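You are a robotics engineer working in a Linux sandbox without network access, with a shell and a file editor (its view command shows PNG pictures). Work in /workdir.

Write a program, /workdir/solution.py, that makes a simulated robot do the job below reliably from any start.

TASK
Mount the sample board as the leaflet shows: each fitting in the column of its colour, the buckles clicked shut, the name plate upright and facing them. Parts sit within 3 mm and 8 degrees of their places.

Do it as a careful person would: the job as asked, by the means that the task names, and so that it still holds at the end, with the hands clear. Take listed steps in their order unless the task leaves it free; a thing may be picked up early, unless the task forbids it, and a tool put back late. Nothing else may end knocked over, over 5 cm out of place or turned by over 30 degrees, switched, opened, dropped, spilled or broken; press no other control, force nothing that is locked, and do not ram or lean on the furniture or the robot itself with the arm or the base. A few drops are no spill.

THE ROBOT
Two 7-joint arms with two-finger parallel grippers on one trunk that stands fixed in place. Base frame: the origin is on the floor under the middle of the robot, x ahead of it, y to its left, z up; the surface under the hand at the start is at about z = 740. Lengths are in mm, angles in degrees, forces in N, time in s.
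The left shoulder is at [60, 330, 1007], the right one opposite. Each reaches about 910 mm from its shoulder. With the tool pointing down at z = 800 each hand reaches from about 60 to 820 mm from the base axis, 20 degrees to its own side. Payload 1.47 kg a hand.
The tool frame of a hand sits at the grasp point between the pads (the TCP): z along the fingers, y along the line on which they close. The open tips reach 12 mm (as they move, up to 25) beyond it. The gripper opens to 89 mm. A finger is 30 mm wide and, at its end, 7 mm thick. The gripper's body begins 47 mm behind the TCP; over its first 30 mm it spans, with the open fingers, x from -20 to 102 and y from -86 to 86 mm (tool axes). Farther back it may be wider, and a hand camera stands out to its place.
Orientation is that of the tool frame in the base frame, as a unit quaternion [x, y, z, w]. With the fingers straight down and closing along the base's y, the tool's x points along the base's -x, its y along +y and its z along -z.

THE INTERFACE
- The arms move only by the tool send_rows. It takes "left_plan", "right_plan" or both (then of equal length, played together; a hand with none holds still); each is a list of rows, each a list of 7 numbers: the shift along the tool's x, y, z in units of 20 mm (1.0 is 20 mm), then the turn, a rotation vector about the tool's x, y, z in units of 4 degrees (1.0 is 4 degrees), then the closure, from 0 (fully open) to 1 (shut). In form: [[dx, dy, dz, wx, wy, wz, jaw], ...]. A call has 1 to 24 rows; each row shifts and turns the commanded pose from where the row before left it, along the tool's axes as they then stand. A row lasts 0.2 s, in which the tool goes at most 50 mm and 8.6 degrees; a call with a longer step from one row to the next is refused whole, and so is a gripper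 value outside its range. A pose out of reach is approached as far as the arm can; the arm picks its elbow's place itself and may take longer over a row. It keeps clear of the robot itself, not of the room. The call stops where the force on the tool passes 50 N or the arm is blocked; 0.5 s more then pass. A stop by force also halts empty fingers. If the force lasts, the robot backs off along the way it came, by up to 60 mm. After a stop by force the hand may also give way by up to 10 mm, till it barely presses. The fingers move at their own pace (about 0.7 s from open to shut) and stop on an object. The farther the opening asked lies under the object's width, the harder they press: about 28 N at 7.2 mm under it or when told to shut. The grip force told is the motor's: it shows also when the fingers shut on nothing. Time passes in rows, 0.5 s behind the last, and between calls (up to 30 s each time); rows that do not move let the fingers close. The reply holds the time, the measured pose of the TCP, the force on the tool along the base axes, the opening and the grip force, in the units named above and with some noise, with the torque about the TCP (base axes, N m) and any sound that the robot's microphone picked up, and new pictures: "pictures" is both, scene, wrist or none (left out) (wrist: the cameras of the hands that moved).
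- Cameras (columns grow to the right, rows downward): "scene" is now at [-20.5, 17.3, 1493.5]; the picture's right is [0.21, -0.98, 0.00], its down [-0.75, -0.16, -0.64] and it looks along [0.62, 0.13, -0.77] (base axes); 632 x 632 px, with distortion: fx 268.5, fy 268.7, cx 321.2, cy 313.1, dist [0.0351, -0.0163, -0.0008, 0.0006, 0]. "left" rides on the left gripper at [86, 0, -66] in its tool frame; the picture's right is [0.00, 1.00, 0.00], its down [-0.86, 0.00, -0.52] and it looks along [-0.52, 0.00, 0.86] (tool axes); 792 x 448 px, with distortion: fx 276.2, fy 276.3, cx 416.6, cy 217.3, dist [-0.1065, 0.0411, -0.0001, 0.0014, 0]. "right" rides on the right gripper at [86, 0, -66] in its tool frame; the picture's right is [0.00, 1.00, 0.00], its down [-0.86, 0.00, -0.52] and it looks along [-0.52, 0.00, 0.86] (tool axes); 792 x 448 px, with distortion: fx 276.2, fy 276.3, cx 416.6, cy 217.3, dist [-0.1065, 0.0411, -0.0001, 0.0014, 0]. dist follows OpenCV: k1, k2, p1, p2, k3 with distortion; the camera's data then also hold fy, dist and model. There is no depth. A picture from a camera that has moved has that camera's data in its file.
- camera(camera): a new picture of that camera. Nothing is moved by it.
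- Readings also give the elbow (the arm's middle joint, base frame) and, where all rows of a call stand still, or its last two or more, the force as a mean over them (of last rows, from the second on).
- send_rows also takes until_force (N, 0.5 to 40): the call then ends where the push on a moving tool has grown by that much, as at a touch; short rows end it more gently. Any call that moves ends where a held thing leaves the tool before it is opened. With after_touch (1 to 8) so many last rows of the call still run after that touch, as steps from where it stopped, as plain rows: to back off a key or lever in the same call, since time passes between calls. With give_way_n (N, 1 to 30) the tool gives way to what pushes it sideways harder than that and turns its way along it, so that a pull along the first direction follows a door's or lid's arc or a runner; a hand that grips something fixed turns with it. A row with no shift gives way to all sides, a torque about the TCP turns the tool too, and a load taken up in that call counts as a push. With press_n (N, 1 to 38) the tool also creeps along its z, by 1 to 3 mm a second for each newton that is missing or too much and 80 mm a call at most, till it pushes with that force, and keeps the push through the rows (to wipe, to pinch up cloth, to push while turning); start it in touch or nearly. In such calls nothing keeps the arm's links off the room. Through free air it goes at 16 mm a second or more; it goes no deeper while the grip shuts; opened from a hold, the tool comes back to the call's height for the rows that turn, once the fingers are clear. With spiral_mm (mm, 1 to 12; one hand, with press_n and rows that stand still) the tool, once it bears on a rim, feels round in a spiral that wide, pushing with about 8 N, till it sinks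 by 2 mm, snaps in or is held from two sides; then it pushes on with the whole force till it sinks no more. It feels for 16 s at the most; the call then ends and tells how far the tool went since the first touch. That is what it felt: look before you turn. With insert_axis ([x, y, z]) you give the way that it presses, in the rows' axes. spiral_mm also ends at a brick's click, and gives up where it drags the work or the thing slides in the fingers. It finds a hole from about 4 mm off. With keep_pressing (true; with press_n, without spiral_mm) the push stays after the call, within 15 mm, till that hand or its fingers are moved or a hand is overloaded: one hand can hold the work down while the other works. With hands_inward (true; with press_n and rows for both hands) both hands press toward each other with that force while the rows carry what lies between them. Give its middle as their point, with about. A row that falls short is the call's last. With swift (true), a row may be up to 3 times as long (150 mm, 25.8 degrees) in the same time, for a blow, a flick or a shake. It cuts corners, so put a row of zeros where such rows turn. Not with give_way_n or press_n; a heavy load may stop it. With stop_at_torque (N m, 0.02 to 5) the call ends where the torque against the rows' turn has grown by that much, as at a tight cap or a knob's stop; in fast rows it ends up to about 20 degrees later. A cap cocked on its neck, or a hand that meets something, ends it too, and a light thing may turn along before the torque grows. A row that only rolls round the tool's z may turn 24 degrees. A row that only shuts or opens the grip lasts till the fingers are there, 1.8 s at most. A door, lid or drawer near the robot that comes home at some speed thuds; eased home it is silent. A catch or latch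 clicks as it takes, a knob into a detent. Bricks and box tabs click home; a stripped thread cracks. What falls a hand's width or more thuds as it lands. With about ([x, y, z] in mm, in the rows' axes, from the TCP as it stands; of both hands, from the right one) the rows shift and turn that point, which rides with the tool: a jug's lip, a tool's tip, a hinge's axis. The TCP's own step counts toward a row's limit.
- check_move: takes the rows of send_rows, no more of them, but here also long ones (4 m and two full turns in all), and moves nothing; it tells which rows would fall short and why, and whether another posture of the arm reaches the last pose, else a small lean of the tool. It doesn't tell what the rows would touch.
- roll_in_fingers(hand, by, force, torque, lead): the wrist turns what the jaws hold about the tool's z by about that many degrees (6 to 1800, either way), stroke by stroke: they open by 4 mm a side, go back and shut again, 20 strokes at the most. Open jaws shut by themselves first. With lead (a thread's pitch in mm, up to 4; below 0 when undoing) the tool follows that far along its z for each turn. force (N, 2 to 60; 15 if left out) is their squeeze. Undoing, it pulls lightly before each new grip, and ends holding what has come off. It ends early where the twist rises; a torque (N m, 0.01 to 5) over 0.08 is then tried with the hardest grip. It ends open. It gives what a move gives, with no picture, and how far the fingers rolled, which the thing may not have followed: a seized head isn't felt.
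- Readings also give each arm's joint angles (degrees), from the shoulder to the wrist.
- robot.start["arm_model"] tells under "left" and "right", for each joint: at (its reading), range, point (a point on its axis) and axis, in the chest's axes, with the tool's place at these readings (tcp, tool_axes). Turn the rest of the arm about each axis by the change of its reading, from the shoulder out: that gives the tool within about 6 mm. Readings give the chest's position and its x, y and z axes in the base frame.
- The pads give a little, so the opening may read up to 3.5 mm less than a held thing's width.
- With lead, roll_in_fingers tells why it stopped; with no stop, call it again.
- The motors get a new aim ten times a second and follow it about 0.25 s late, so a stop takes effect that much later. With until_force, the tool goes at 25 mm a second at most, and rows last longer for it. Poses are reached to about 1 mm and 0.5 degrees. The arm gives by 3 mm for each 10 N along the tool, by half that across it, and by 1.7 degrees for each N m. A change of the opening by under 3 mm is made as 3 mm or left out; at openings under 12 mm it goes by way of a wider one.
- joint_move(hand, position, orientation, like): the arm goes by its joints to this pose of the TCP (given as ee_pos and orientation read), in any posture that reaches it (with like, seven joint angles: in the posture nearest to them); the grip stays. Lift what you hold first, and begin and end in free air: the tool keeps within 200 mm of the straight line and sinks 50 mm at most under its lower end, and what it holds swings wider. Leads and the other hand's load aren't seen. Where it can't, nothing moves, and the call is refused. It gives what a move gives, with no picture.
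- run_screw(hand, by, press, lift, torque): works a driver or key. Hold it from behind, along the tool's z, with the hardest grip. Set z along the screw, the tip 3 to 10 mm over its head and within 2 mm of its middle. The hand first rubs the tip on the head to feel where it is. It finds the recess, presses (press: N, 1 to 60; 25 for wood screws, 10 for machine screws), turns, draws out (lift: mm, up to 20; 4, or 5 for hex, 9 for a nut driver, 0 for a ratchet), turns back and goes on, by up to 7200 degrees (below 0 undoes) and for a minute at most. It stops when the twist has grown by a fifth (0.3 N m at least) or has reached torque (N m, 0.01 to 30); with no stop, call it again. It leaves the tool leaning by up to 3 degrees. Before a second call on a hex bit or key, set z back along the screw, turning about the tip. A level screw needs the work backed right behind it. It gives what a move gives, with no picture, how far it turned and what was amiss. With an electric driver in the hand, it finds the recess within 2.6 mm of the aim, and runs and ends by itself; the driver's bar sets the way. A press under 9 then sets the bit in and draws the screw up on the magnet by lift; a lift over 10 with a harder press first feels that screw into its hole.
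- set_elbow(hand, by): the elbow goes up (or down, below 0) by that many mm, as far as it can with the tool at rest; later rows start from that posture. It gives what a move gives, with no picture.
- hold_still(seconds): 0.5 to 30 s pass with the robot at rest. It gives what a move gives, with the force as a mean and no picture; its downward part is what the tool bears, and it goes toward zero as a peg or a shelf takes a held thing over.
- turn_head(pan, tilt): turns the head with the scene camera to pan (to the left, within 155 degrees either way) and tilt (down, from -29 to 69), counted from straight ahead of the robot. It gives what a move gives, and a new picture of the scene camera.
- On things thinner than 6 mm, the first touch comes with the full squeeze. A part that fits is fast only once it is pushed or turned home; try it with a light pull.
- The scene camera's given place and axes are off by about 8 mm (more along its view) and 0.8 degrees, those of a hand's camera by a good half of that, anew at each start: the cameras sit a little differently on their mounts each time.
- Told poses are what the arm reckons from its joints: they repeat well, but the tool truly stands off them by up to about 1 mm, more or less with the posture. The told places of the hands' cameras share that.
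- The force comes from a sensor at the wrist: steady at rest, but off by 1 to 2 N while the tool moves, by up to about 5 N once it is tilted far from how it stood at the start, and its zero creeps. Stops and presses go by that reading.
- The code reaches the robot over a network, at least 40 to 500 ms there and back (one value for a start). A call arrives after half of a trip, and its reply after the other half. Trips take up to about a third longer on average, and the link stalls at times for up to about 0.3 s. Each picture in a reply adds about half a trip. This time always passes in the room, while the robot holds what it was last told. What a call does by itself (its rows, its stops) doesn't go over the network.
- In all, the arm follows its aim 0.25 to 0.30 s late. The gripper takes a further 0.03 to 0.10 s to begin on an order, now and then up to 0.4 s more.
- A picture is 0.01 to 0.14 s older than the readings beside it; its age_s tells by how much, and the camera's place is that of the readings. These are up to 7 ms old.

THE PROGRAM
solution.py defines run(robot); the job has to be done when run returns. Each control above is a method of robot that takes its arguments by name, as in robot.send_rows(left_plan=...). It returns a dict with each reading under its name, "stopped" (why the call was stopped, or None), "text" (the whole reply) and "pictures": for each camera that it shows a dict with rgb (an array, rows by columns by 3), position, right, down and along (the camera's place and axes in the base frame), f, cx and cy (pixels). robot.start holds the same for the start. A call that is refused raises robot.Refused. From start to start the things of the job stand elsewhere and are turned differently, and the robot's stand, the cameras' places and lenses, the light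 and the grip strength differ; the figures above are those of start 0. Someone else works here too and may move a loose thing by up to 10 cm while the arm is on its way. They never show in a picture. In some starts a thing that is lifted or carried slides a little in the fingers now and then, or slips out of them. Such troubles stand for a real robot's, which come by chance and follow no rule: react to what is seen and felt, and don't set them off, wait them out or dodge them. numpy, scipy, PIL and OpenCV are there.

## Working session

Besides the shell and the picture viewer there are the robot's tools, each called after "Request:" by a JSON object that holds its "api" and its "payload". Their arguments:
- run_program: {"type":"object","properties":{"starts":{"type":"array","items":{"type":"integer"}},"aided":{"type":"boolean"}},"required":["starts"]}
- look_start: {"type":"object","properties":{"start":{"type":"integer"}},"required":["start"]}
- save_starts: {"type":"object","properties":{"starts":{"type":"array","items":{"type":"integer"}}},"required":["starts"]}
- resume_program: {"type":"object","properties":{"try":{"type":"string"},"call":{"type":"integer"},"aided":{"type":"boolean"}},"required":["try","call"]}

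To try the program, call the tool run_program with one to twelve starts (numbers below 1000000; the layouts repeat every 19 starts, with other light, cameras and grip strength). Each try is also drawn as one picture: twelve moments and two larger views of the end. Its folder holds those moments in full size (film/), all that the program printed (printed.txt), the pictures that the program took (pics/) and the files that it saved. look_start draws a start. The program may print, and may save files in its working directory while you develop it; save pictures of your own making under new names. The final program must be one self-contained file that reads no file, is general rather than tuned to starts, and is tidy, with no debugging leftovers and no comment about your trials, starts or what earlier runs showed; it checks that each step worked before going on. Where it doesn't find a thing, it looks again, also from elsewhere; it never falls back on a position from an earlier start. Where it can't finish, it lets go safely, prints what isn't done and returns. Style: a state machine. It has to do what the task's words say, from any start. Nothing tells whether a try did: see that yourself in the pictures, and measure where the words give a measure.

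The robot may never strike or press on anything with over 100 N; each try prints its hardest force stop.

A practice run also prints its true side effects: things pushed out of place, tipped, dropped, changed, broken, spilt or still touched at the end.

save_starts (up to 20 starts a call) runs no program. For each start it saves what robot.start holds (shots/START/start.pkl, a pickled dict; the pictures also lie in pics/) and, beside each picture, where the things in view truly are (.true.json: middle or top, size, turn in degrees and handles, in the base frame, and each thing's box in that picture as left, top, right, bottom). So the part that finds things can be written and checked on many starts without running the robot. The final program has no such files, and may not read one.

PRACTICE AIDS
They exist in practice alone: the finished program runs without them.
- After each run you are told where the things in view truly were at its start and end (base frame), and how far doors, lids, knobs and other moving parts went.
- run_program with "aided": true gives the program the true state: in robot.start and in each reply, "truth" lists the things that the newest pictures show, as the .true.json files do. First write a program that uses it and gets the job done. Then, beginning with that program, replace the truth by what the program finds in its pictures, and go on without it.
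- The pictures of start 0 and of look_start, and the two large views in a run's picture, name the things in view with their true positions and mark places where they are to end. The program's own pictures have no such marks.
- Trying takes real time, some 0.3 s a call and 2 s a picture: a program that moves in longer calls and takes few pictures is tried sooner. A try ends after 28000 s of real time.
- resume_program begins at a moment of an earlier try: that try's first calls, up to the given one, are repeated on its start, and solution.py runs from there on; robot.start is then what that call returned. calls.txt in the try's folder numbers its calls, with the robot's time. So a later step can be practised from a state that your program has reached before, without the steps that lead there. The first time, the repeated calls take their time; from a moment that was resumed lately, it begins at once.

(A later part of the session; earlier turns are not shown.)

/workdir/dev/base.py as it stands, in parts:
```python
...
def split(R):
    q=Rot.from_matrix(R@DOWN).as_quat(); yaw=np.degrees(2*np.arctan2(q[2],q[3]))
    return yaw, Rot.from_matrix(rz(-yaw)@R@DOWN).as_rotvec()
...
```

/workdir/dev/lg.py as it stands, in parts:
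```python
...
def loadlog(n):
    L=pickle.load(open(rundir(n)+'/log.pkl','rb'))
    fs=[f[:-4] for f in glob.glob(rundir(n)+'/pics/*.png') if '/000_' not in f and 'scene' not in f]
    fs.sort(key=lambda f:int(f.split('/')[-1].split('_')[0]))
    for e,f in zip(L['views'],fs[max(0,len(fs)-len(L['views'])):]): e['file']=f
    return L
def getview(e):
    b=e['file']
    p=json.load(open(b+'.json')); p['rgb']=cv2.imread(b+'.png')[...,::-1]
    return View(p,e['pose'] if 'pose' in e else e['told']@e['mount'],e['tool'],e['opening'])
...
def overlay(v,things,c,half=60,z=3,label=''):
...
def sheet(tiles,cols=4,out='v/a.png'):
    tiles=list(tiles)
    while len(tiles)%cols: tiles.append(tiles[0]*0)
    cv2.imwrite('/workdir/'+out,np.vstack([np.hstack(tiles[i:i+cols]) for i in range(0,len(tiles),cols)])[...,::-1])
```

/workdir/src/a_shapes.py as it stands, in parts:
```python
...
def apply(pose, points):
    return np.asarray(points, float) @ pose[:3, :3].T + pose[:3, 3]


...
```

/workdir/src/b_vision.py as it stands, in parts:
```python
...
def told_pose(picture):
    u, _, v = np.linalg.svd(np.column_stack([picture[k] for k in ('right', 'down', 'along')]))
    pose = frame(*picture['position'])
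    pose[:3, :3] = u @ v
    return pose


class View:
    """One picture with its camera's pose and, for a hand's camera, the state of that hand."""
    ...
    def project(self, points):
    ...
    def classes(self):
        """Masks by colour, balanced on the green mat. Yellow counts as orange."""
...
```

```bash
cd /workdir && sed -n 1,75p runs/019_start16/printed.txt | cut -c1-170; cat src/b_vision.py | sed -n 1,125p
```

```text
[0-2] t=5 cpu=0.0 clear_arms  left J=[-13, -43, -2, 156, -2, 68, -158]
[2-2] t=5 cpu=0.9 find_board  left J=[-13, -43, -2, 156, -2, 68, -158]
    camera [ 0.73 -2.72  8.63 -0.11  0.12 -0.35  4.78  5.28  0.1 ] 0.614 4
    camera [ 3.57  3.6   2.05 -0.13  0.01  0.02 -0.11  0.28  0.1 ] 0.652 5
[2-37] t=81 cpu=5.6 calibrate  left J=[-13, -43, -3, 156, -2, 68, -158]
[37-64] t=143 cpu=3.6 survey  left J=[-4, 56, 3, 36, -2, 88, -164]
    board [437.28  20.28 756.     0.     0.     0.1 ] leaflet [652.38 -68.23 740.     0.     0.     3.1 ] clutter 840
    left [ 84.36   1.03 -57.91 -24.48 -24.43  87.18] [ 0.    0.   -0.01]
    right [ 83.12   3.39 -65.98 -24.51 -24.43  87.68] [ 0.11 -0.28  0.59]
    name plate [ 331.27 -472.62  740.     89.68] 0.534 0.0
    white barrel lock [ 506.65 -419.27  740.    120.  ] 0.94 0.0
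    purple barrel lock [ 271.75 -114.79  740.     60.07] 0.925 0.6
    orange barrel lock [ 543.25 -261.05  740.    -43.37] 0.722 0.6
    white cord end [427.35 497.52 740.     0.  ] 1.068 0.0
    purple cord end [ 578.04 -169.77  740.      0.  ] 1.003 0.0
    orange cord end [ 455.01 -288.27  740.      0.  ] 0.781 0.0
    white strap ring [531.3  334.07 740.    26.2 ] 1.077 0.0
    purple strap ring [580.47 233.94 740.    36.36] 0.983 0.0
    orange strap ring [ 267.93  218.72  740.   -155.71] 0.87 0.0
    white strap slider [ 374.64 -362.57  740.     57.32] 0.79 0.0
    purple strap slider [471.51 239.26 740.   125.79] 0.96 0.0
    orange strap slider [424.8  390.56 740.    26.91] 0.83 0.0
    white buckle housing [337.74 369.97 740.   -21.15] 0.657 0.0
    purple buckle housing [ 491.6  -195.05  740.     11.77] 0.924 0.0
    orange buckle housing [421.48 329.06 740.    18.51] 0.687 0.0
    white buckle prong [348.76 231.63 740.     3.87] 0.967 0.0
    purple buckle prong [ 309.39 -241.78  740.    -32.74] 0.99 0.0
    orange buckle prong [ 610.79 -342.02  740.    -34.52] 1.037 0.0
    track name plate [ 0.8   0.35  0.    0.    0.   -0.07] 0.943 0.726
    ripple 0.205 0.01 1378.334
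[64-67] t=153 cpu=0.4 find_front name plate left J=[-13, -44, -2, 156, -2, 68, -158]
    track name plate [-0.33  0.03  0.    0.    0.   -0.12] 0.977 0.844
[67-70] t=160 cpu=0.4 approach name plate right J=[-28, -20, 0, 159, 0, 41, -27]
    plan mounts cost 1.997 gripyaw 90 pitch 0 open 22.0 facing 1.0 [ 331.75 -472.24  740.      0.      0.     89.49]
    grasped 9.9 10.0 [-0.   -0.04  0.    0.    0.   -0.07] [ 0.06 -0.04 -0.32  0.    0.   -0.07] [-0.3 -0.3  0.2]
[70-73] t=166 cpu=0.0 grasp name plate right J=[-27, -7, -1, 162, 0, 25, -27]
    board [-0.43 -0.12  0.42  0.08  0.06  0.13] 0.821
[73-78] t=176 cpu=0.1 carry name plate right J=[35, 37, 0, 92, 0, 51, 125]
    seated (0, 0) [-0.08 -0.    0.62 -0.08 -0.23  0.18] [-0.2 -0.2  1. ] 9.9
[78-82] t=183 cpu=0.0 seat name plate right J=[35, 36, 0, 91, 0, 53, 125]
    board [ 0.07  0.09 -0.22  0.   -0.03  0.03] 0.768
    track name plate [ 0.91 -0.08  0.    0.    0.   -0.02] 0.651 0.014
    confirm name plate (inf, inf) 0.0
[82-88] t=196 cpu=0.3 verify name plate right J=[36, 28, 0, 97, 0, 54, -143]
    pinned name plate [554.82  19.64 764.  ] 0.0 -239.399 [558.55  20.49 756.2   -1.18   0.77 179.19]
    pinned name plate [554.55  19.14 764.  ] 0.849 100.635 [559.18  20.54 756.49  -0.19  -3.14   0.42]
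    ripple 0.007 0.016 896.756
    ripple 0.006 0.017 1268.675
    ripple 0.108 0.015 886.407
[88-102] t=235 cpu=8.1 search name plate right J=[34, 27, -1, 98, 0, 54, 154]
    track white barrel lock [ 0.3  -0.78  0.    0.    0.    0.  ] 0.978 0.85
[102-104] t=247 cpu=0.5 find_front white barrel lock right J=[-9, 2, 1, 134, 0, 44, -128]
    track white barrel lock [-0.28  0.22  0.    0.    0.    0.  ] 0.973 0.877
[104-107] t=251 cpu=0.2 approach white barrel lock right J=[-10, 8, -1, 130, 0, 43, -116]
    plan mounts cost 0.201 gripyaw 180 pitch 0 open 28.0 facing 0.6 [ 506.67 -419.82  740.      0.      0.    105.86]
    grasped 16.1 16 [-0.07 -0.02 -0.    0.   -0.   -0.  ] [-0.16  0.14 -0.21 -0.07 -0.09 -0.18] [-0.4 -0.3  0.1]
[107-110] t=257 cpu=0.0 grasp white barrel lock right J=[-10, 17, -1, 132, 0, 32, -117]
    board [-0.18  0.16  0.07  0.02  0.04  0.07] 0.779
[110-115] t=265 cpu=0.1 carry white barrel lock right J=[28, 26, 3, 110, -2, 43, -148]
    seated (0, 0) [ 0.46 -0.04 -0.38 -0.09 -0.17 -0.1 ] [0.  0.2 1.7] 16.1
[115-119] t=272 cpu=0.0 seat white barrel lock right J=[28, 25, 3, 110, -2, 44, -148]
    board [ 0.07  0.37  0.05 -0.01  0.01  0.04] 0.806
    track white barrel lock [-0.26  0.03  0.    0.    0.    0.  ] 0.869 0.881
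    confirm white barrel lock (np.float64(0.26337063940550537), np.float64(4.485974364967035)) 0.6
[119-121] t=274 cpu=0.1 verify white barrel lock right J=[28, 23, 4, 109, -2, 47, -148]
    track purple barrel lock [-0.38  0.04  0.    0.    0.    0.  ] 0.929 0.89
[121-125] t=282 cpu=0.2 approach purple barrel lock right J=[43, -21, 2, 160, 1, 41, -15]
    plan mounts cost 1.986 gripyaw 180 pitch 0 open 28.0 facing 0.6 [ 271.36 -114.75  740.      0.      0.     56.73]
    grasped 16.1 16 [-0.14  0.09  0.   -0.    0.   -0.  ] [-0.15 -0.03 -0.21  0.1   0.05  0.09] [-0.3 -0.2  0.1]
[125-128] t=288 cpu=0.0 grasp purple barrel lock right J=[42, -7, 3, 163, 1, 24, -12]
    board [-0.17  0.13 -0.03 -0.    0.05  0.05] 0.745
[128-133] t=297 cpu=0.1 carry purple barrel lock right J=[38, 36, 0, 95, 0, 50, -142]
    seated (0, 0) [ 0.31  0.5  -0.28 -0.01  0.12  0.11] [-0.4 -0.2  0.1] 16.1
[133-137] t=304 cpu=0.0 seat purple barrel lock right J=[38, 35, 0, 94, 0, 51, -142]
    board [-0.15 -0.03 -0.32  0.01  0.01 -0.  ] 0.819


# ---------------------------------------------------------------- pictures

MAT_COLOUR = np.array([73.0, 90.0, 73.0])
FEATURES = {'orange': (1, 0, -1), 'purple': (0.3, -1, 0.7), 'white': (0.4, 0, 0.4)}


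def told_pose(picture):
    u, _, v = np.linalg.svd(np.column_stack([picture[k] for k in ('right', 'down', 'along')]))
    pose = frame(*picture['position'])
    pose[:3, :3] = u @ v
    return pose


class View:
    """One picture with its camera's pose and, for a hand's camera, the state of that hand."""

    def __init__(self, picture, pose, tool=None, opening=JAW_SPAN):
        self.rgb = np.asarray(picture['rgb'])[..., :3].astype(np.float32)
        self.size = np.array(self.rgb.shape[1::-1])
        self.focal = np.array([picture['f'], picture.get('fy', picture['f'])])
        self.centre = np.array([picture['cx'], picture['cy']])
        self.dist = np.array(picture.get('dist', np.zeros(5)), float)
        self.pose, self.tool, self.opening = pose, tool, opening
        self._classes = None

    def project(self, points):
        local = (np.asarray(points, float) - self.pose[:3, 3]) @ self.pose[:3, :3]
        depth = np.maximum(local[..., 2], 1.0)
        x, y = local[..., 0] / depth, local[..., 1] / depth
        k1, k2, p1, p2, k3 = self.dist
        r = np.minimum(x * x + y * y, 4.0)
        gain = 1 + r * (k1 + r * (k2 + r * k3))
        bent = np.stack([x * gain + 2 * p1 * x * y + p2 * (r + 2 * x * x),
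                         y * gain + p1 * (r + 2 * y * y) + 2 * p2 * x * y], -1)
        return np.clip(bent * self.focal + self.centre, -9999, 9999)

    def at_height(self, pixels, z):
        """Where the pixels' rays meet the level z."""
        matrix = np.diag([*self.focal, 1.0])
        matrix[:2, 2] = self.centre
        flat = cv2.undistortPointsIter(np.array(pixels, float).reshape(-1, 1, 2), matrix,
                                       self.dist, None, None, (3, 40, 1e-6))[:, 0]
        rays = np.c_[flat, np.ones(len(flat))] @ self.pose[:3, :3].T
        reach = (z - self.pose[2, 3]) / np.minimum(rays[:, 2], -0.02)
        return self.pose[:3, 3] + rays * reach[:, None]

    def lookup(self, image, points, outside=0):
        """The values of a picture-sized image at these points."""
        pixels = np.rint(self.project(points)).astype(int)
        inside = np.all((pixels >= 0) & (pixels < self.size), -1)
        pixels[~inside] = 0
        values = image[pixels[..., 1], pixels[..., 0]]
        values[~inside] = outside
        return values

    def cover(self, bodies, grow=0):
        """The mask of some convex bodies, each given by its points."""
        mask = np.zeros(self.rgb.shape[:2], np.uint8)
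        for points in bodies:
            hull = cv2.convexHull(np.rint(self.project(points) * 8).astype(np.int32))
            cv2.fillConvexPoly(mask, hull, 1, shift=3)
        return grown(mask, grow)

    def hand_mask(self, grow):
        if self.tool is None:
            return self.cover([])
        boxes = [box[:4] + (max(box[4], -75), box[5])
                 for box in finger_boxes(self.opening) + BODY_BOXES[:1]]
        return self.cover([apply(self.tool, list(itertools.product(b[:2], b[2:4], b[4:])))
                           for b in boxes], grow)

    def shows(self, points, margin=3):
        """Whether all the points are in the picture and clear of the hand."""
        free = ~self.hand_mask(margin)
        free[:margin], free[-margin:] = False, False
        return self.lookup(free, points, False).all()

    @property
    def classes(self):
        """Masks by colour, balanced on the green mat. Yellow counts as orange."""
        if self._classes is None:
            smooth = cv2.GaussianBlur(self.rgb, (0, 0), 0.8) + 1
            r, g, b = cv2.split(smooth)
            green = (g > 1.08 * r) & (g > 1.05 * b) & (g > 45)
            if green.mean() > 0.02:
                r, g, b = cv2.split((smooth * MAT_COLOUR / np.median(smooth[green], 0)).astype('f'))
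            low, high = np.minimum(np.minimum(r, g), b), np.maximum(np.maximum(r, g), b)
            self._classes = {
                'mat': (g > 1.1 * r) & (g > 1.1 * b) & (g > 25) & (g < 170),
                'field': (b > 1.02 * r) & (b > 0.98 * g) & (high < 1.35 * low) & (g > 45) & (g < 175),
                'orange': (r > 1.55 * b) & (r - b > 35) & (g < 1.15 * r),
                'purple': (b > 1.35 * g) & (r > 1.1 * g) & (b - g > 22),
                'white': (low > 115) & (high < 1.16 * low) | (smooth.min(2) > 215)}
        return self._classes


def grown(mask, pixels):
    disc = cv2.getStructuringElement(cv2.MORPH_ELLIPSE, (2 * pixels + 1,) * 2)
    return cv2.dilate(mask.astype(np.uint8), disc) > 0


def resolution(view, point):
    """Pixels to the millimetre at a point."""
    return view.focal[0] / norm(np.asarray(point) - view.pose[:3, 3], axis=-1)


def paint(view, shape, pose, box, fine=3):
    """Draws a shape into a box (left, top, right, bottom) of the view. The channels tell how
    much of each pixel is top, wall and inside, and which way the wall faces."""
    eye = (view.pose[:3, 3] - pose[:3, 3]) @ pose[:3, :3]
    sight = eye - shape.centres
    front = np.flatnonzero(np.einsum('ij,ij->i', sight, shape.normals) > 0)
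    nearness = np.where(shape.caps, -np.einsum('ij,ij->i', sight, shape.normals),
                        -norm(sight, axis=1))
    order = np.lexsort((nearness[front], shape.caps[front],
                        -norm(eye - shape.group_centres[front], axis=1)))
    normals = shape.normals @ pose[:3, :3].T
    across = np.cross(pose[:3, :3] @ eye, (0, 0, 1))
    up = np.clip(normals[:, 2], 0, 1)
    outer = ~shape.inner
    colours = np.c_[up * outer, (1 - up) * outer, shape.inner,
                    0.5 + 0.5 * outer * (normals @ across) / (norm(across) + 1e-9)] * 254
    pixels = view.project(apply(pose, shape.points)) - box[:2]
```

```bash
cd /workdir && cat > /tmp/t.py <<'E'
exec(open('dev/lg.py').read())
L=loadlog('19.16'); p=PART['name plate']; T=[]
for e in L['views']:
    if 78<=e['call']<=102:
        v=getview(e); P=e['board']@p.place; c=v.project(apply(P,p.shape.middle))
        top=v.project(apply(P,[(0,y,32) for y in (-30,0,30)])).astype(int); print(e['call'],e['hand'],[v.rgb[b,a] for a,b in top if 0<=a<792 and 0<=b<448])
        T.append(overlay(v,[],c,100,1.5 and 2,str(e['call'])))
sheet(T[:8],4)
E
python /tmp/t.py; sed -n 125,230p src/b_vision.py
```

```text
78 right [array([254., 255., 142.], dtype=float32), array([197., 169., 104.], dtype=float32), array([179., 156., 116.], dtype=float32)]
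84 right [array([252., 254., 162.], dtype=float32), array([255., 255., 161.], dtype=float32), array([251., 250., 188.], dtype=float32)]
88 right [array([253., 252., 188.], dtype=float32), array([255., 251., 195.], dtype=float32), array([255., 255., 196.], dtype=float32)]
90 right [array([255., 255., 188.], dtype=float32), array([255., 255., 176.], dtype=float32), array([255., 255., 179.], dtype=float32)]
92 right [array([254., 254., 208.], dtype=float32), array([254., 255., 219.], dtype=float32), array([252., 253., 215.], dtype=float32)]
94 right [array([251., 251., 162.], dtype=float32), array([255., 255., 198.], dtype=float32), array([254., 254., 199.], dtype=float32)]
96 right [array([255., 255., 179.], dtype=float32), array([255., 255., 186.], dtype=float32), array([255., 255., 181.], dtype=float32)]
98 right [array([255., 253., 187.], dtype=float32), array([252., 254., 178.], dtype=float32), array([255., 255., 180.], dtype=float32)]
100 right [array([251., 248., 208.], dtype=float32), array([252., 252., 215.], dtype=float32), array([254., 251., 217.], dtype=float32)]
102 right [array([253., 252., 133.], dtype=float32), array([253., 253., 160.], dtype=float32), array([255., 253., 168.], dtype=float32)]
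    pixels = view.project(apply(pose, shape.points)) - box[:2]
    pixels = np.rint(((pixels + 0.5) * fine - 0.5) * 16).astype(np.int32)
    width, height = box[2] - box[0], box[3] - box[1]
    canvas = np.zeros((height * fine, width * fine, 4), np.uint8)
    canvas[..., 3] = 127
    colours = colours.tolist()
    for i in front[order]:
        cv2.fillPoly(canvas, [pixels[loop] for loop in shape.loops[i]], colours[i], shift=4)
    canvas = cv2.resize(canvas, (width, height), interpolation=cv2.INTER_AREA)
    return (canvas.astype(np.float32) - np.float32([0, 0, 0, 127])) / 254


def box_around(view, points, margin):
    pixels = view.project(points)
    low = np.clip(np.floor(pixels.min(0)) - margin, 0, view.size - 2)
    high = np.clip(np.ceil(pixels.max(0)) + margin + 1, low + 2, view.size)
    return np.r_[low, high].astype(int)


def crop(image, box):
    return image[box[1]:box[3], box[0]:box[2]]


def shaded(layers, colour):
    """A likely look of painted layers: a bright top, dimmer walls and a dark inside."""
    return layers[..., :3] @ np.float32((1, 0.25, 0) if colour == 'white' else (1, 0.55, 0.2))


def feature(view, colour, box):
    return crop(view.rgb, box) @ np.float32(FEATURES[colour])


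def regress(design, target, weight):
    """The weighted least-squares factors of the design's columns."""
    weighted = design * weight[:, None]
    gram = (weighted.T @ design).astype(float)
    return np.linalg.solve(gram + 1e-2 * np.eye(len(gram)), weighted.T @ target)


class Patch:
    """The piece of a view round a shape, with the layers of the known things (shape, pose) behind."""

    def __init__(self, view, shape, pose, backdrop):
        self.view, self.shape = view, shape
        self.box = box_around(view, apply(pose, shape.points), 8)
        self.image = crop(view.rgb, self.box).reshape(-1, 3)
        behind = crop(view.hand_mask(0), self.box).astype(np.float32)[..., None]
        for thing in backdrop:
            layers = paint(view, *thing, self.box, 2)[..., :3]
            behind = np.dstack([behind * (1 - layers.sum(2, keepdims=True)), layers])
        rows, columns = np.indices(behind.shape[:2], np.float32) / max(behind.shape[:2])
        self.behind = np.dstack([behind[..., behind.any((0, 1))], np.ones_like(rows), rows, columns])

    def basis(self, pose, blur):
        layers = paint(self.view, self.shape, pose, self.box)
        solid = layers[..., :3].sum(2)
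        ground = np.dstack([self.behind, cv2.GaussianBlur(solid, (0, 0), 3)]) * (1 - solid[..., None])
        stack = cv2.GaussianBlur(np.dstack([layers, ground]), (0, 0), blur)
        return stack.reshape(len(self.image), -1), solid

    def compare(self, pose, blur):
        """Colours the layers so that they match the picture. Returns the share of the picture's
        contrast that the shape explains."""
        self.design, solid = self.basis(pose, blur)
        near = grown(solid > 0.5, 5).ravel().astype(np.float32)
        miss = norm(self.image - self.design @ regress(self.design, self.image, near), axis=1)
        scale = max(2.5 * np.median(miss[near > 0]), 25.0) if near.any() else 25.0
        self.weight = near / (1 + (miss / scale) ** 2).astype(np.float32)
        self.colours = regress(self.design, self.image, self.weight)
        self.rest = self.image - self.design @ self.colours
        behind = self.behind.reshape(len(self.image), -1)
        without = self.image - behind @ regress(behind, self.image, self.weight)
        return 1 - (self.weight @ (self.rest ** 2).sum(1) + 1) / (self.weight @ (without ** 2).sum(1) + 1)

    def equations(self, pose, steps, blur):
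        """The normal equations for how much of each step would better the match."""
        self.compare(pose, blur)
        slopes = np.stack([(self.basis(nudged(pose, s), blur)[0] - self.basis(nudged(pose, -s), blur)[0])
                           @ self.colours / 2 for s in steps], -1)
        for k in range(len(steps)):
            slopes[..., k] -= self.design @ regress(self.design, slopes[..., k], self.weight)
        return np.einsum('p,pck,pcl->kl', self.weight, slopes, np.dstack([slopes, self.rest]), optimize=True)


def fit_shape(views, shape, pose, freedoms, backdrop=(), rounds=5):
    """Moves a shape along the twists in freedoms till its shaded drawings match the pictures.
    Returns the pose and the share of the pictures' contrast that the shape explains."""
    def pixel_step(twist):
        moved = [views[0].project(apply(nudged(pose, twist * k), shape.points[::3])) for k in (0, 0.01)]
        return 0.007 / (norm(moved[1] - moved[0], axis=1).max() + 1e-4)

    patches = [Patch(view, shape, pose, backdrop) for view in views]
    steps = np.array([twist * pixel_step(twist) for twist in np.array(freedoms, float)])
    for turn in range(rounds):
        system = sum(patch.equations(pose, steps, 1.3 if turn < 2 else 0.9) for patch in patches)
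        gram, pull = system[:, :-1], system[:, -1]
        amounts = np.linalg.solve(gram + np.eye(len(steps)) * (1e-3 * np.trace(gram) + 1), pull)
        pose = nudged(pose, np.clip(amounts, -3, 3) @ steps)
    return pose, np.mean([patch.compare(pose, 0.9) for patch in patches])


ON_A_LEVEL = [(1, 0, 0, 0, 0, 0), (0, 1, 0, 0, 0, 0), (0, 0, 0, 0, 0, 1)]
```

View /workdir/v/a.png

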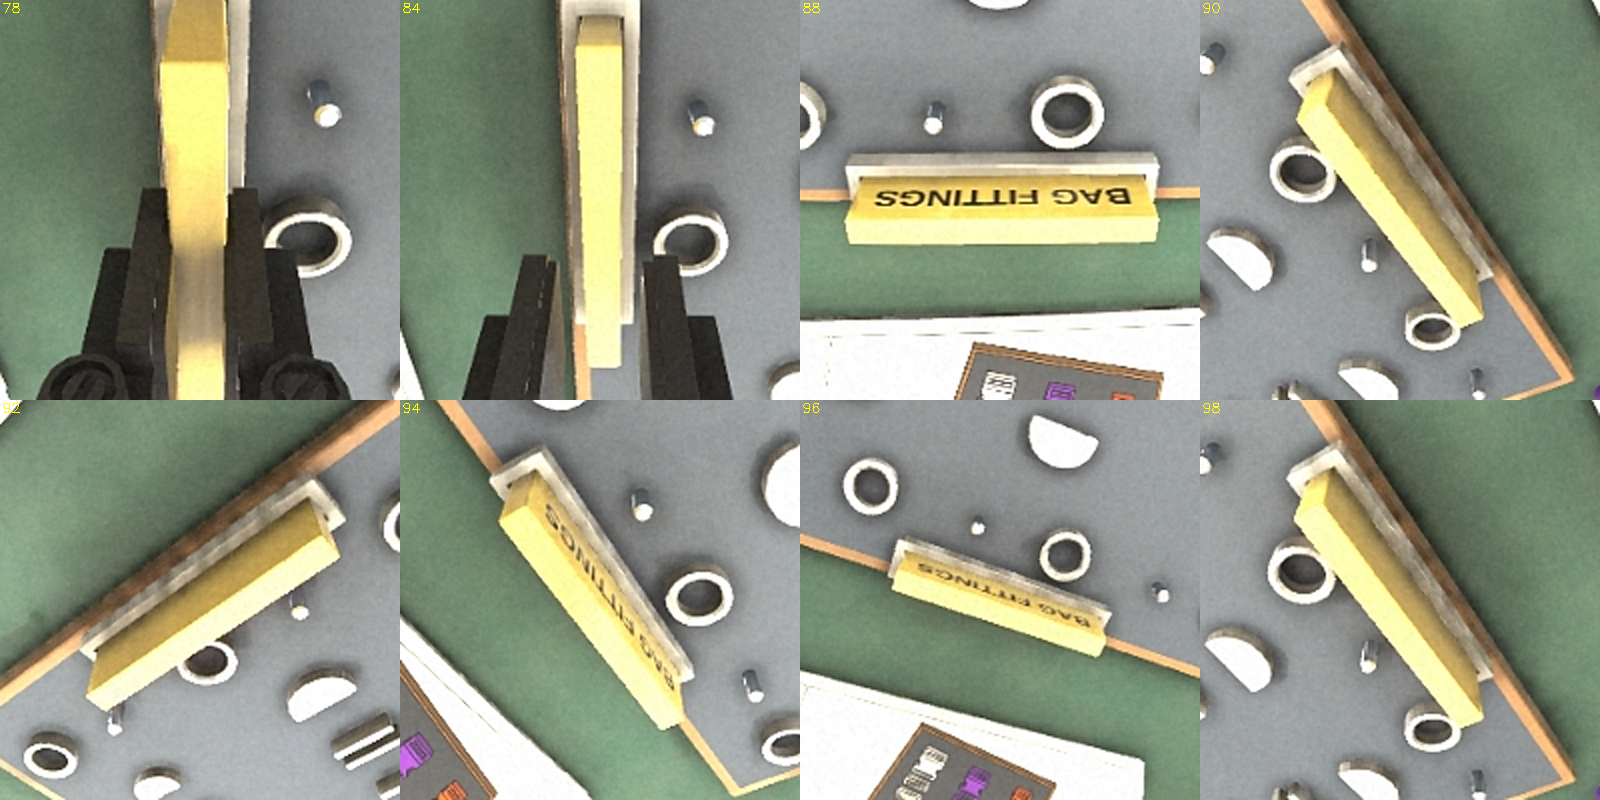

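```bash
cd /workdir && ls shots | tr '\n' ' '; cat dev/colstat.py | head -40; cat src/c_find.py
```

```text
0 1 10 11 12 13 14 15 16 17 18 2 3 4 5 6 7 8 9 import sys; sys.path.insert(0,'dev')
from geo import *
import json
np.set_printoptions(precision=2,suppress=True,linewidth=200)
b,dc,q=pickle.load(open('dev/board0.pkl','rb')); print({k:round(float(v),2) for k,v in q.items()})
for s in range(19):
    st=pickle.load(open(f'shots/{s}/start.pkl','rb'))
    for h in ('left','right'):
        p=st['pictures'][h]; im=p['rgb'].astype(float)
        g=(im[...,1]>im[...,0]*1.12)&(im[...,1]>im[...,2]*1.03)&(im[...,1]>30)
        bg=np.median(im[g],0)
        T=json.load(open(f'shots/{s}/pics/000_{h}.true.json'))['things']
        out={}
        for t in T:
            if 'box' not in t: continue
            l,tp,r,bt=t['box']; c=im[max(tp,0):bt+1,max(l,0):r+1].reshape(-1,3)
            if len(c)<100: continue
            k=t['name'].split()[0]
            f={'orange':c[:,0]-c[:,2],'purple':c[:,2]-c[:,1],'white':c.min(1)}.get(k,(c[:,0]+c[:,1])/2-c[:,2])
            out.setdefault(k,[]).append(c[f>=np.percentile(f,85)].mean(0))
        print(s,h[0],'bg',bg,round(g.mean(),2),{k[:3]:np.median(v,0).round().astype(int).tolist() for k,v in sorted(out.items())}, T[0]['foot_top_z'][0] if T else None)


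# ---------------------------------------------------------------- finding the board

def board_drawing(yaw, scale):
    """The board from above in rough colours, rows along x and columns along y, and its mask."""
    half = int(norm(BOARD_HALF) * scale) + 8
    canvas = np.zeros((2 * half + 1, 2 * half + 1, 3), np.float32) + np.float32(MAT_COLOUR)
    paints = {'white': (215, 215, 215), 'purple': (150, 85, 180), 'orange': (205, 115, 60)}
    layers = [(BOARD_OUTLINE, (170, 125, 85)), (FIELD_OUTLINE, (100, 103, 112))]
    layers += [(label_outline(colour), paints[colour]) for colour in COLUMNS]
    layers += [(outline, (180, 178, 170)) for outline, _, _ in holder_outlines()]
    for outline, colour in layers:
        pixels = outline @ frame(yaw=yaw)[:2, :2].T * scale + half
        cv2.fillPoly(canvas, [np.rint(pixels[:, ::-1] * 8).astype(np.int32)], colour, shift=3)
    edge = int(np.max(np.abs(frame(yaw=yaw)[:2, :2]) @ BOARD_HALF) * scale) + 5
    return canvas[half - edge:half + edge + 1, half - edge:half + edge + 1]


def contrasts(rgb):
    """Colour differences and brightness, without their slow changes."""
    r, g, b = cv2.split(np.log(rgb + 20))
    image = cv2.GaussianBlur(np.dstack([2 * (r - g), 2 * (b - g), 0.5 * g]), (0, 0), 1.0)
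    return image - cv2.GaussianBlur(image, (0, 0), 8)


def spot_board(view, z, centre, reach, yaws, scale=0.4):
    """The board's rough pose within reach of centre, and how well it matches."""
    steps = np.arange(-reach - 210, reach + 210, 1 / scale)
    x, y = np.meshgrid(steps + centre[0], steps + centre[1], indexing='ij')
    pixels = view.project(np.dstack([x, y, np.full_like(x, z)])).astype(np.float32)
    plan = cv2.remap(cv2.GaussianBlur(view.rgb, (0, 0), 0.8), pixels, None, cv2.INTER_LINEAR)
    seen = cv2.remap((~view.hand_mask(12)).astype(np.uint8), pixels, None, cv2.INTER_NEAREST) > 0
    plan[~seen] = MAT_COLOUR
    plan = contrasts(plan) * ~grown(~seen, 2)[..., None]
    plan += np.random.default_rng(0).normal(0, 0.01, plan.shape).astype(np.float32)
    best = (None, 0.0)
    for yaw in yaws:
        drawing = contrasts(board_drawing(yaw, scale))
        _, score, _, corner = cv2.minMaxLoc(cv2.matchTemplate(plan, drawing, cv2.TM_CCORR_NORMED))
        if score > best[1]:
            row, column = corner[1] + len(drawing) // 2, corner[0] + len(drawing) // 2
            best = (frame(x[row, column], y[row, column], z, yaw), score)
    return best


def edge_samples(outline, z, outward, channel, spacing):
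    """Rows of point, normal from bright to dark, and the channel that shows the edge."""
    rows = []
    for a, b in zip(outline, np.roll(outline, -1, 0)):
        length = norm(b - a)
        count = max(1, int(length / spacing))
        normal = outward * np.array([b[1] - a[1], a[0] - b[0]]) / length
        rows += [(*(a + (b - a) * (i + 0.5) / count), z, *normal, 0, channel) for i in range(count)]
    return rows


def board_edges():
    rows = edge_samples(FIELD_OUTLINE, 0, -1, 1, 6)
    for colour in COLUMNS:
        rows += edge_samples(label_outline(colour), 0, 1, 2, 5)
    for outline, holes, height in holder_outlines():
        if height < 10:
            rows += edge_samples(outline, height, 1, 0, 4)
            for hole in holes:
                rows += edge_samples(hole, height, -1, 0, 4)
    rows = np.array(rows)
    return rows[:, :3], rows[:, 3:6], rows[:, 6].astype(int)


BOARD_EDGES = board_edges()


def find_edges(view, channels, points, normals, kinds, reach):
    """The nearest strong edge across each sample: its pixel, its normal and whether there is one."""
    pixels = view.project(points)
    along = view.project(points + np.cross((0, 0, 0.1), normals)) - pixels
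    across = along[:, ::-1] * (1, -1) / (norm(along, axis=1)[:, None] + 1e-9)
    across *= np.sign(((view.project(points + 0.1 * normals) - pixels) * across).sum(1))[:, None]
    offsets = np.arange(-reach - 1.5, reach + 1.51, 0.25)
    line = pixels[:, None] + across[:, None] * offsets[:, None]
    layer = np.broadcast_to(kinds[:, None], line.shape[:2])
    profile = map_coordinates(channels, [layer, line[..., 1], line[..., 0]], order=1, mode='nearest')
    fall = -4 * gaussian_filter1d(profile, 2, axis=1, order=1, mode='nearest')
    peak = np.argmax(fall[:, 6:-6], 1) + 6
    a, b, c = (fall[np.arange(len(peak)), peak + k] for k in (-1, 0, 1))
    offset = offsets[peak] + 0.25 * np.clip(0.5 * (a - c) / (a - 2 * b + c - 1e-9), -1, 1)
    return pixels + across * offset[:, None], across, (b > 5) & (b >= a) & (b >= c)


def fit_board(view, board, hidden, reaches, doubt):
    """The board's pose as this view has it, and the share of its visible edges that agree.
    doubt: how far (mm, degrees) the camera may stand off its pose."""
    points, normals, kinds = BOARD_EDGES
    free = ~hidden
    free[:4], free[-4:], free[:, :25], free[:, -25:] = False, False, False, False
    shown = view.lookup(free, apply(board, points), False)
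    if shown.sum() < 40:
        return board, 0.0
    points, normals = apply(board, points[shown]), normals[shown] @ board[:3, :3].T
    kinds = kinds[shown]
    rgb = view.rgb
    channels = np.stack([rgb.mean(2), rgb[..., 0] - rgb[..., 2], rgb.max(2)])
    start, twist = view.pose, np.zeros(6)
    prior = 1 / np.repeat(doubt, 3) ** 2

    def misses(trial):
        view.pose = start @ from_twist(trial)
        return ((view.project(points) - found) * across).sum(1)

    for reach in reaches:
        view.pose = start @ from_twist(twist)
        found, across, good = find_edges(view, channels, points, normals, kinds, reach)
        slopes = np.stack([(misses(twist + step) - misses(twist)) * 1e3
                           for step in np.eye(6) * 1e-3], 1)
        scale = max(0.3, reach / 6)
        for _ in range(4):
            miss = misses(twist)
            weight = good * 0.1 / (scale ** 2 + miss ** 2)
            twist = twist - np.linalg.solve(slopes.T @ (slopes * weight[:, None]) + np.diag(prior),
                                            slopes.T @ (weight * miss) + prior * twist)
    share = np.mean(good & (np.abs(misses(twist)) < 0.6))
    corrected, view.pose = view.pose, start
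    return start @ inv(corrected) @ board, share


def solve_camera(sightings, camera, board):
    """The camera's pose on the tool and the board's pose, from first guesses of both and several
    (tool's pose, board in the camera's frame). The board is level and keeps its height."""
    def unpack(x):
        return camera @ from_twist(x[:6]), nudged(board, np.array([x[6], x[7], 0, 0, 0, x[8]]))

    def misses(x):
        mount, at = unpack(x)
        noise = np.repeat((0.4, 0.08), 3)
        rows = [to_twist(inv(tool @ mount) @ at @ inv(seen)) / noise for tool, seen in sightings]
        return np.concatenate(rows + [x[:6] / np.repeat((10.0, 1.0), 3)])

    result = least_squares(misses, np.zeros(9), loss='soft_l1')
    note('camera', result.x, np.sqrt(np.mean(result.fun ** 2)), len(sightings))
    return unpack(result.x)


# ---------------------------------------------------------------- finding the parts

class Blob:
    """A patch of one colour in a view."""

    def __init__(self, view, colour, labels, index, stats):
        left, top, width, height, self.area = stats
        self.view, self.colour = view, colour
        self.box = np.r_[np.maximum((left - 13, top - 13), 0),
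                         np.minimum((left + width + 13, top + height + 13), view.size)]
        self.mask = crop(labels, self.box) == index
        self.centre = np.array([left + (width - 1) / 2, top + (height - 1) / 2])
        self.span = np.hypot(width, height)
        self.rim = grown(self.mask, 6) & ~grown(self.mask, 3)
        self._image = None

    @property
    def image(self):
        """The patch's colour feature with everything else around it levelled out."""
        if self._image is None:
            image = feature(self.view, self.colour, self.box)
            level = np.median(image[self.rim])
            self._image = np.float32(grown(self.mask, 3) * np.maximum(image - level, 0))
        return self._image

    def match(self, shape, pose, slack=5):
        """How well the shape matches, and its pose after the best shift of up to slack pixels."""
        box = self.box + (slack, slack, -slack, -slack)
        drawing = shaded(paint(self.view, shape, pose, box, 2), self.colour)
        drawing = cv2.GaussianBlur(drawing, (0, 0), 1.0)
        if drawing.std() < 1e-3:
            return 0.0, pose
        _, score, _, corner = cv2.minMaxLoc(
            cv2.matchTemplate(self.image, drawing, cv2.TM_CCOEFF_NORMED))
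        middle = apply(pose, shape.middle)
        moved = self.view.at_height(self.view.project(middle) + corner - slack, middle[2])[0]
        return score, shifted(pose, moved - middle)


def find_blobs(view, ignore):
    """Whole patches in the parts' colours that lie on the mat or the board."""
    classes, blobs = view.classes, []
    hand = view.hand_mask(4)
    ground = classes['mat'] | classes['field'] | ignore
    for colour in FEATURES:
        mask = cv2.morphologyEx((classes[colour] & ~ignore).astype(np.uint8), cv2.MORPH_CLOSE,
                                np.ones((3, 3), np.uint8))
        count, labels, stats, _ = cv2.connectedComponentsWithStats(mask)
        for index in range(1, count):
            left, top, width, height, area = stats[index]
            if area < 30 or max(width, height) > 330 or min(left, top) < 2 \
                    or np.any(np.array([left + width, top + height]) > view.size - 2):
                continue
            blob = Blob(view, colour, labels, index, stats[index])
            if not crop(hand, blob.box)[blob.mask].any() \
                    and crop(ground, blob.box)[blob.rim].mean() > 0.55:
                blobs.append(blob)
    return blobs


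def identify(blob, options, level):
    """The best (score, pose) for each of the options (shape, rest, yaws) that could be the blob."""
    view, results = blob.view, []
    for shape, rest, yaws in options:
        middle = apply(rest, shape.middle)
        spot = view.at_height(blob.centre, level + middle[2])[0]
        trials = []
        for yaw in yaws:
            pose = frame(spot[0], spot[1], level, yaw) @ shifted(rest, (-middle[0], -middle[1], 0))
            span = norm(np.ptp(view.project(apply(pose, shape.points)), axis=0))
            if 0.6 * span - 3 < blob.span < 1.25 * span + 3:
                trials.append(blob.match(shape, pose))
        results.append(max(trials, key=lambda trial: trial[0], default=(0.0, None)))
    return results


def drawn(view, things, colours):
    """The mask of where those of the things (shape, pose, colour) show that have these colours.
    Later things hide earlier ones."""
    mask = np.zeros(view.rgb.shape[:2], bool)
    for shape, pose, colour in things:
        box = box_around(view, apply(pose, shape.points), 1)
        crop(mask, box)[paint(view, shape, pose, box, 1)[..., :3].sum(2) > 0.5] = colour in colours
    return mask


def evidence(view, colour, scenery):
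    """How much each pixel speaks for the top, the wall and the inside of a thing of this colour
    that is not in the known scenery."""
    classes = view.classes
    top = wall = np.where(classes[colour], 1.0, -1.0)
    if colour == 'white':
        grey = ~(classes['mat'] | grown(classes['orange'] | classes['purple'], 1))
        wall = np.where(classes['white'], 0.8, np.where(grown(drawn(view, scenery, ['field']), 2), -0.15, 0.6))
        wall = np.where(grey, wall, -1.0)
    weights = np.dstack([top, wall, 0.4 * wall]).astype(np.float32)
    known = grown(drawn(view, scenery, [colour]), 2)
    weights[known] = np.minimum(weights[known], 0)
    weights[view.hand_mask(3)] = 0
    return weights


def support(views, weights, shape, pose):
    """How many square millimetres of the pictures' evidence speak for a shape in this pose."""
    total = 0.0
    for view, weight in zip(views, weights):
        box = box_around(view, apply(pose, shape.points), 2)
        total += ((paint(view, shape, pose, box, 2)[..., :3] * crop(weight, box)).sum()
                  / resolution(view, pose[:3, 3]) ** 2)
    return total / len(views)


def guess_poses(views, weights, shape, turns, spot, level):
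    """For each of the turns, the support and the pose at the place near spot that has the most."""
    steps = np.arange(-30, 30.1, 1.5)
    places = np.stack(np.meshgrid(spot[0] + steps, spot[1] + steps, level + np.arange(3, 60, 1.5)), -1)
    places = places.reshape(-1, 3)
    centre = np.array([spot[0], spot[1], level + 12])
    boxes = [box_around(view, centre + 80 * np.vstack([np.eye(3), -np.eye(3)])[[0, 1, 3, 4]], 20) for view in views]
    pixels = [view.project(places) - view.project(centre) for view in views]
    guesses = []
    for turn in turns:
        pose = shifted(turn, centre - apply(turn, shape.middle))
        points = apply(pose, shape.points)
        lift = places[:, 2] - centre[2] + points[:, 2].min() - level
        total = np.where(lift < -1.5, -np.inf, -0.5 * lift)
        for view, weight, box, offsets in zip(views, weights, boxes, pixels):
            own = box_around(view, points, 1)
            own = np.r_[np.maximum(own[:2], box[:2]), np.minimum(own[2:], box[2:])]
            layers = np.ascontiguousarray(paint(view, shape, pose, own, 2)[..., :3])
            scores = cv2.matchTemplate(crop(weight, box), layers, cv2.TM_CCORR)
            column, row = np.clip(np.rint(offsets + own[:2] - box[:2]), 0, np.array(scores.shape[::-1]) - 1).astype(int).T
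            total += scores[row, column] / resolution(view, centre) ** 2 / len(views)
        best = np.argmax(total)
        guesses.append((total[best], shifted(pose, places[best] - centre)))
    return sorted(guesses, key=lambda guess: -guess[0])
```

Request:
{"api": "save_starts", "payload": {"starts": [200,201,202,203,204,205,206,207,208,209,210,211,212,213,214,215,216,217,218,219]}}

```text
shots/200: start.pkl, pics/000_scene.true.json, pics/000_right.true.json, pics/000_left.true.json
shots/201: start.pkl, pics/000_scene.true.json, pics/000_right.true.json, pics/000_left.true.json
shots/202: start.pkl, pics/000_scene.true.json, pics/000_right.true.json, pics/000_left.true.json
shots/203: start.pkl, pics/000_scene.true.json, pics/000_right.true.json, pics/000_left.true.json
shots/204: start.pkl, pics/000_scene.true.json, pics/000_right.true.json, pics/000_left.true.json
shots/205: start.pkl, pics/000_scene.true.json, pics/000_right.true.json, pics/000_left.true.json
shots/206: start.pkl, pics/000_scene.true.json, pics/000_right.true.json, pics/000_left.true.json
shots/207: start.pkl, pics/000_scene.true.json, pics/000_right.true.json, pics/000_left.true.json
shots/208: start.pkl, pics/000_scene.true.json, pics/000_right.true.json, pics/000_left.true.json
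shots/209: start.pkl, pics/000_scene.true.json, pics/000_right.true.json, pics/000_left.true.json
shots/210: start.pkl, pics/000_scene.true.json, pics/000_right.true.json, pics/000_left.true.json
shots/211: start.pkl, pics/000_scene.true.json, pics/000_right.true.json, pics/000_left.true.json
shots/212: start.pkl, pics/000_scene.true.json, pics/000_right.true.json, pics/000_left.true.json
shots/213: start.pkl, pics/000_scene.true.json, pics/000_right.true.json, pics/000_left.true.json
shots/214: start.pkl, pics/000_scene.true.json, pics/000_right.true.json, pics/000_left.true.json
shots/215: start.pkl, pics/000_scene.true.json, pics/000_right.true.json, pics/000_left.true.json
shots/216: start.pkl, pics/000_scene.true.json, pics/000_right.true.json, pics/000_left.true.json
shots/217: start.pkl, pics/000_scene.true.json, pics/000_right.true.json, pics/000_left.true.json
shots/218: start.pkl, pics/000_scene.true.json, pics/000_right.true.json, pics/000_left.true.json
shots/219: start.pkl, pics/000_scene.true.json, pics/000_right.true.json, pics/000_left.true.json
```

Request:
{"api": "save_starts", "payload": {"starts": [220,221,222,223,224,225,226,227,228,229,230,231,232,233,234,235,236,237,238,239]}}

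```text
shots/220: start.pkl, pics/000_scene.true.json, pics/000_right.true.json, pics/000_left.true.json
shots/221: start.pkl, pics/000_scene.true.json, pics/000_right.true.json, pics/000_left.true.json
shots/222: start.pkl, pics/000_scene.true.json, pics/000_right.true.json, pics/000_left.true.json
shots/223: start.pkl, pics/000_scene.true.json, pics/000_right.true.json, pics/000_left.true.json
shots/224: start.pkl, pics/000_scene.true.json, pics/000_right.true.json, pics/000_left.true.json
shots/225: start.pkl, pics/000_scene.true.json, pics/000_right.true.json, pics/000_left.true.json
shots/226: start.pkl, pics/000_scene.true.json, pics/000_right.true.json, pics/000_left.true.json
shots/227: start.pkl, pics/000_scene.true.json, pics/000_right.true.json, pics/000_left.true.json
shots/228: start.pkl, pics/000_scene.true.json, pics/000_right.true.json, pics/000_left.true.json
shots/229: start.pkl, pics/000_scene.true.json, pics/000_right.true.json, pics/000_left.true.json
shots/230: start.pkl, pics/000_scene.true.json, pics/000_right.true.json, pics/000_left.true.json
shots/231: start.pkl, pics/000_scene.true.json, pics/000_right.true.json, pics/000_left.true.json
shots/232: start.pkl, pics/000_scene.true.json, pics/000_right.true.json, pics/000_left.true.json
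shots/233: start.pkl, pics/000_scene.true.json, pics/000_right.true.json, pics/000_left.true.json
shots/234: start.pkl, pics/000_scene.true.json, pics/000_right.true.json, pics/000_left.true.json
shots/235: start.pkl, pics/000_scene.true.json, pics/000_right.true.json, pics/000_left.true.json
shots/236: start.pkl, pics/000_scene.true.json, pics/000_right.true.json, pics/000_left.true.json
shots/237: start.pkl, pics/000_scene.true.json, pics/000_right.true.json, pics/000_left.true.json
shots/238: start.pkl, pics/000_scene.true.json, pics/000_right.true.json, pics/000_left.true.json
shots/239: start.pkl, pics/000_scene.true.json, pics/000_right.true.json, pics/000_left.true.json
```

```bash
cd /workdir && cat > /tmp/t.py <<'E'
exec(open('dev/lg.py').read())
import os
R=[]
for s in sorted(map(int,os.listdir('shots'))):
    st=pickle.load(open(f'shots/{s}/start.pkl','rb'))
    for h in ('left','right'):
        p=st['pictures'][h]; v=View(p,told_pose(p)); sm=cv2.GaussianBlur(v.rgb,(0,0),0.8)+1; r,g,b=cv2.split(sm)
        green=(g>1.08*r)&(g>1.05*b)&(g>45); m=np.median(sm[green],0)
        noise=np.median(np.abs((v.rgb-sm+1)[...,1][v.classes['mat']]))
        R.append((m[1],m[0]/m[1],m[2]/m[1],noise,green.mean(),v.classes['mat'].mean(),s,h[0]))
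for k,name in enumerate(['bright','r/g','b/g','noise']):
    S=sorted(R,key=lambda r:r[k]); print(name,[(round(float(r[k]),2),r[6],r[7]) for r in S[:5]],'...',[(round(float(r[k]),2),r[6],r[7]) for r in S[-7:]])
print([(r[6],r[7],round(float(r[4]),2),round(float(r[5]),2)) for r in R if r[4]<0.85*r[5]])
print([(r[6],r[7],round(float(r[0]))) for r in R if r[6] in(1,6,8,10,13,16)])
E
python /tmp/t.py
```

```text
bright [(66.38, 203, 'r'), (72.55, 206, 'r'), (76.25, 209, 'l'), (76.36, 209, 'r'), (77.99, 17, 'r')] ... [(111.83, 214, 'l'), (112.33, 14, 'l'), (116.38, 217, 'r'), (117.98, 201, 'l'), (121.13, 202, 'r'), (126.25, 226, 'l'), (138.0, 16, 'r')]
r/g [(0.73, 235, 'r'), (0.73, 18, 'l'), (0.74, 214, 'l'), (0.74, 0, 'l'), (0.75, 217, 'r')] ... [(0.86, 16, 'l'), (0.86, 210, 'l'), (0.86, 11, 'l'), (0.86, 239, 'l'), (0.86, 208, 'l'), (0.88, 233, 'l'), (0.88, 224, 'r')]
b/g [(0.74, 239, 'l'), (0.75, 233, 'r'), (0.75, 224, 'r'), (0.75, 239, 'r'), (0.76, 11, 'l')] ... [(0.88, 201, 'r'), (0.88, 238, 'l'), (0.88, 222, 'r'), (0.89, 0, 'l'), (0.9, 216, 'r'), (0.91, 201, 'l'), (0.91, 216, 'l')]
noise [(0.31, 12, 'l'), (0.32, 3, 'l'), (0.32, 214, 'r'), (0.32, 233, 'r'), (0.32, 16, 'l')] ... [(1.07, 222, 'r'), (1.08, 204, 'l'), (1.08, 6, 'r'), (1.09, 206, 'l'), (1.1, 0, 'l'), (1.11, 207, 'l'), (1.13, 16, 'r')]
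[]
[(1, 'l', 92), (1, 'r', 92), (6, 'l', 83), (6, 'r', 83), (8, 'l', 85), (8, 'r', 88), (10, 'l', 98), (10, 'r', 97), (13, 'l', 106), (13, 'r', 87), (16, 'l', 102), (16, 'r', 138)]
```

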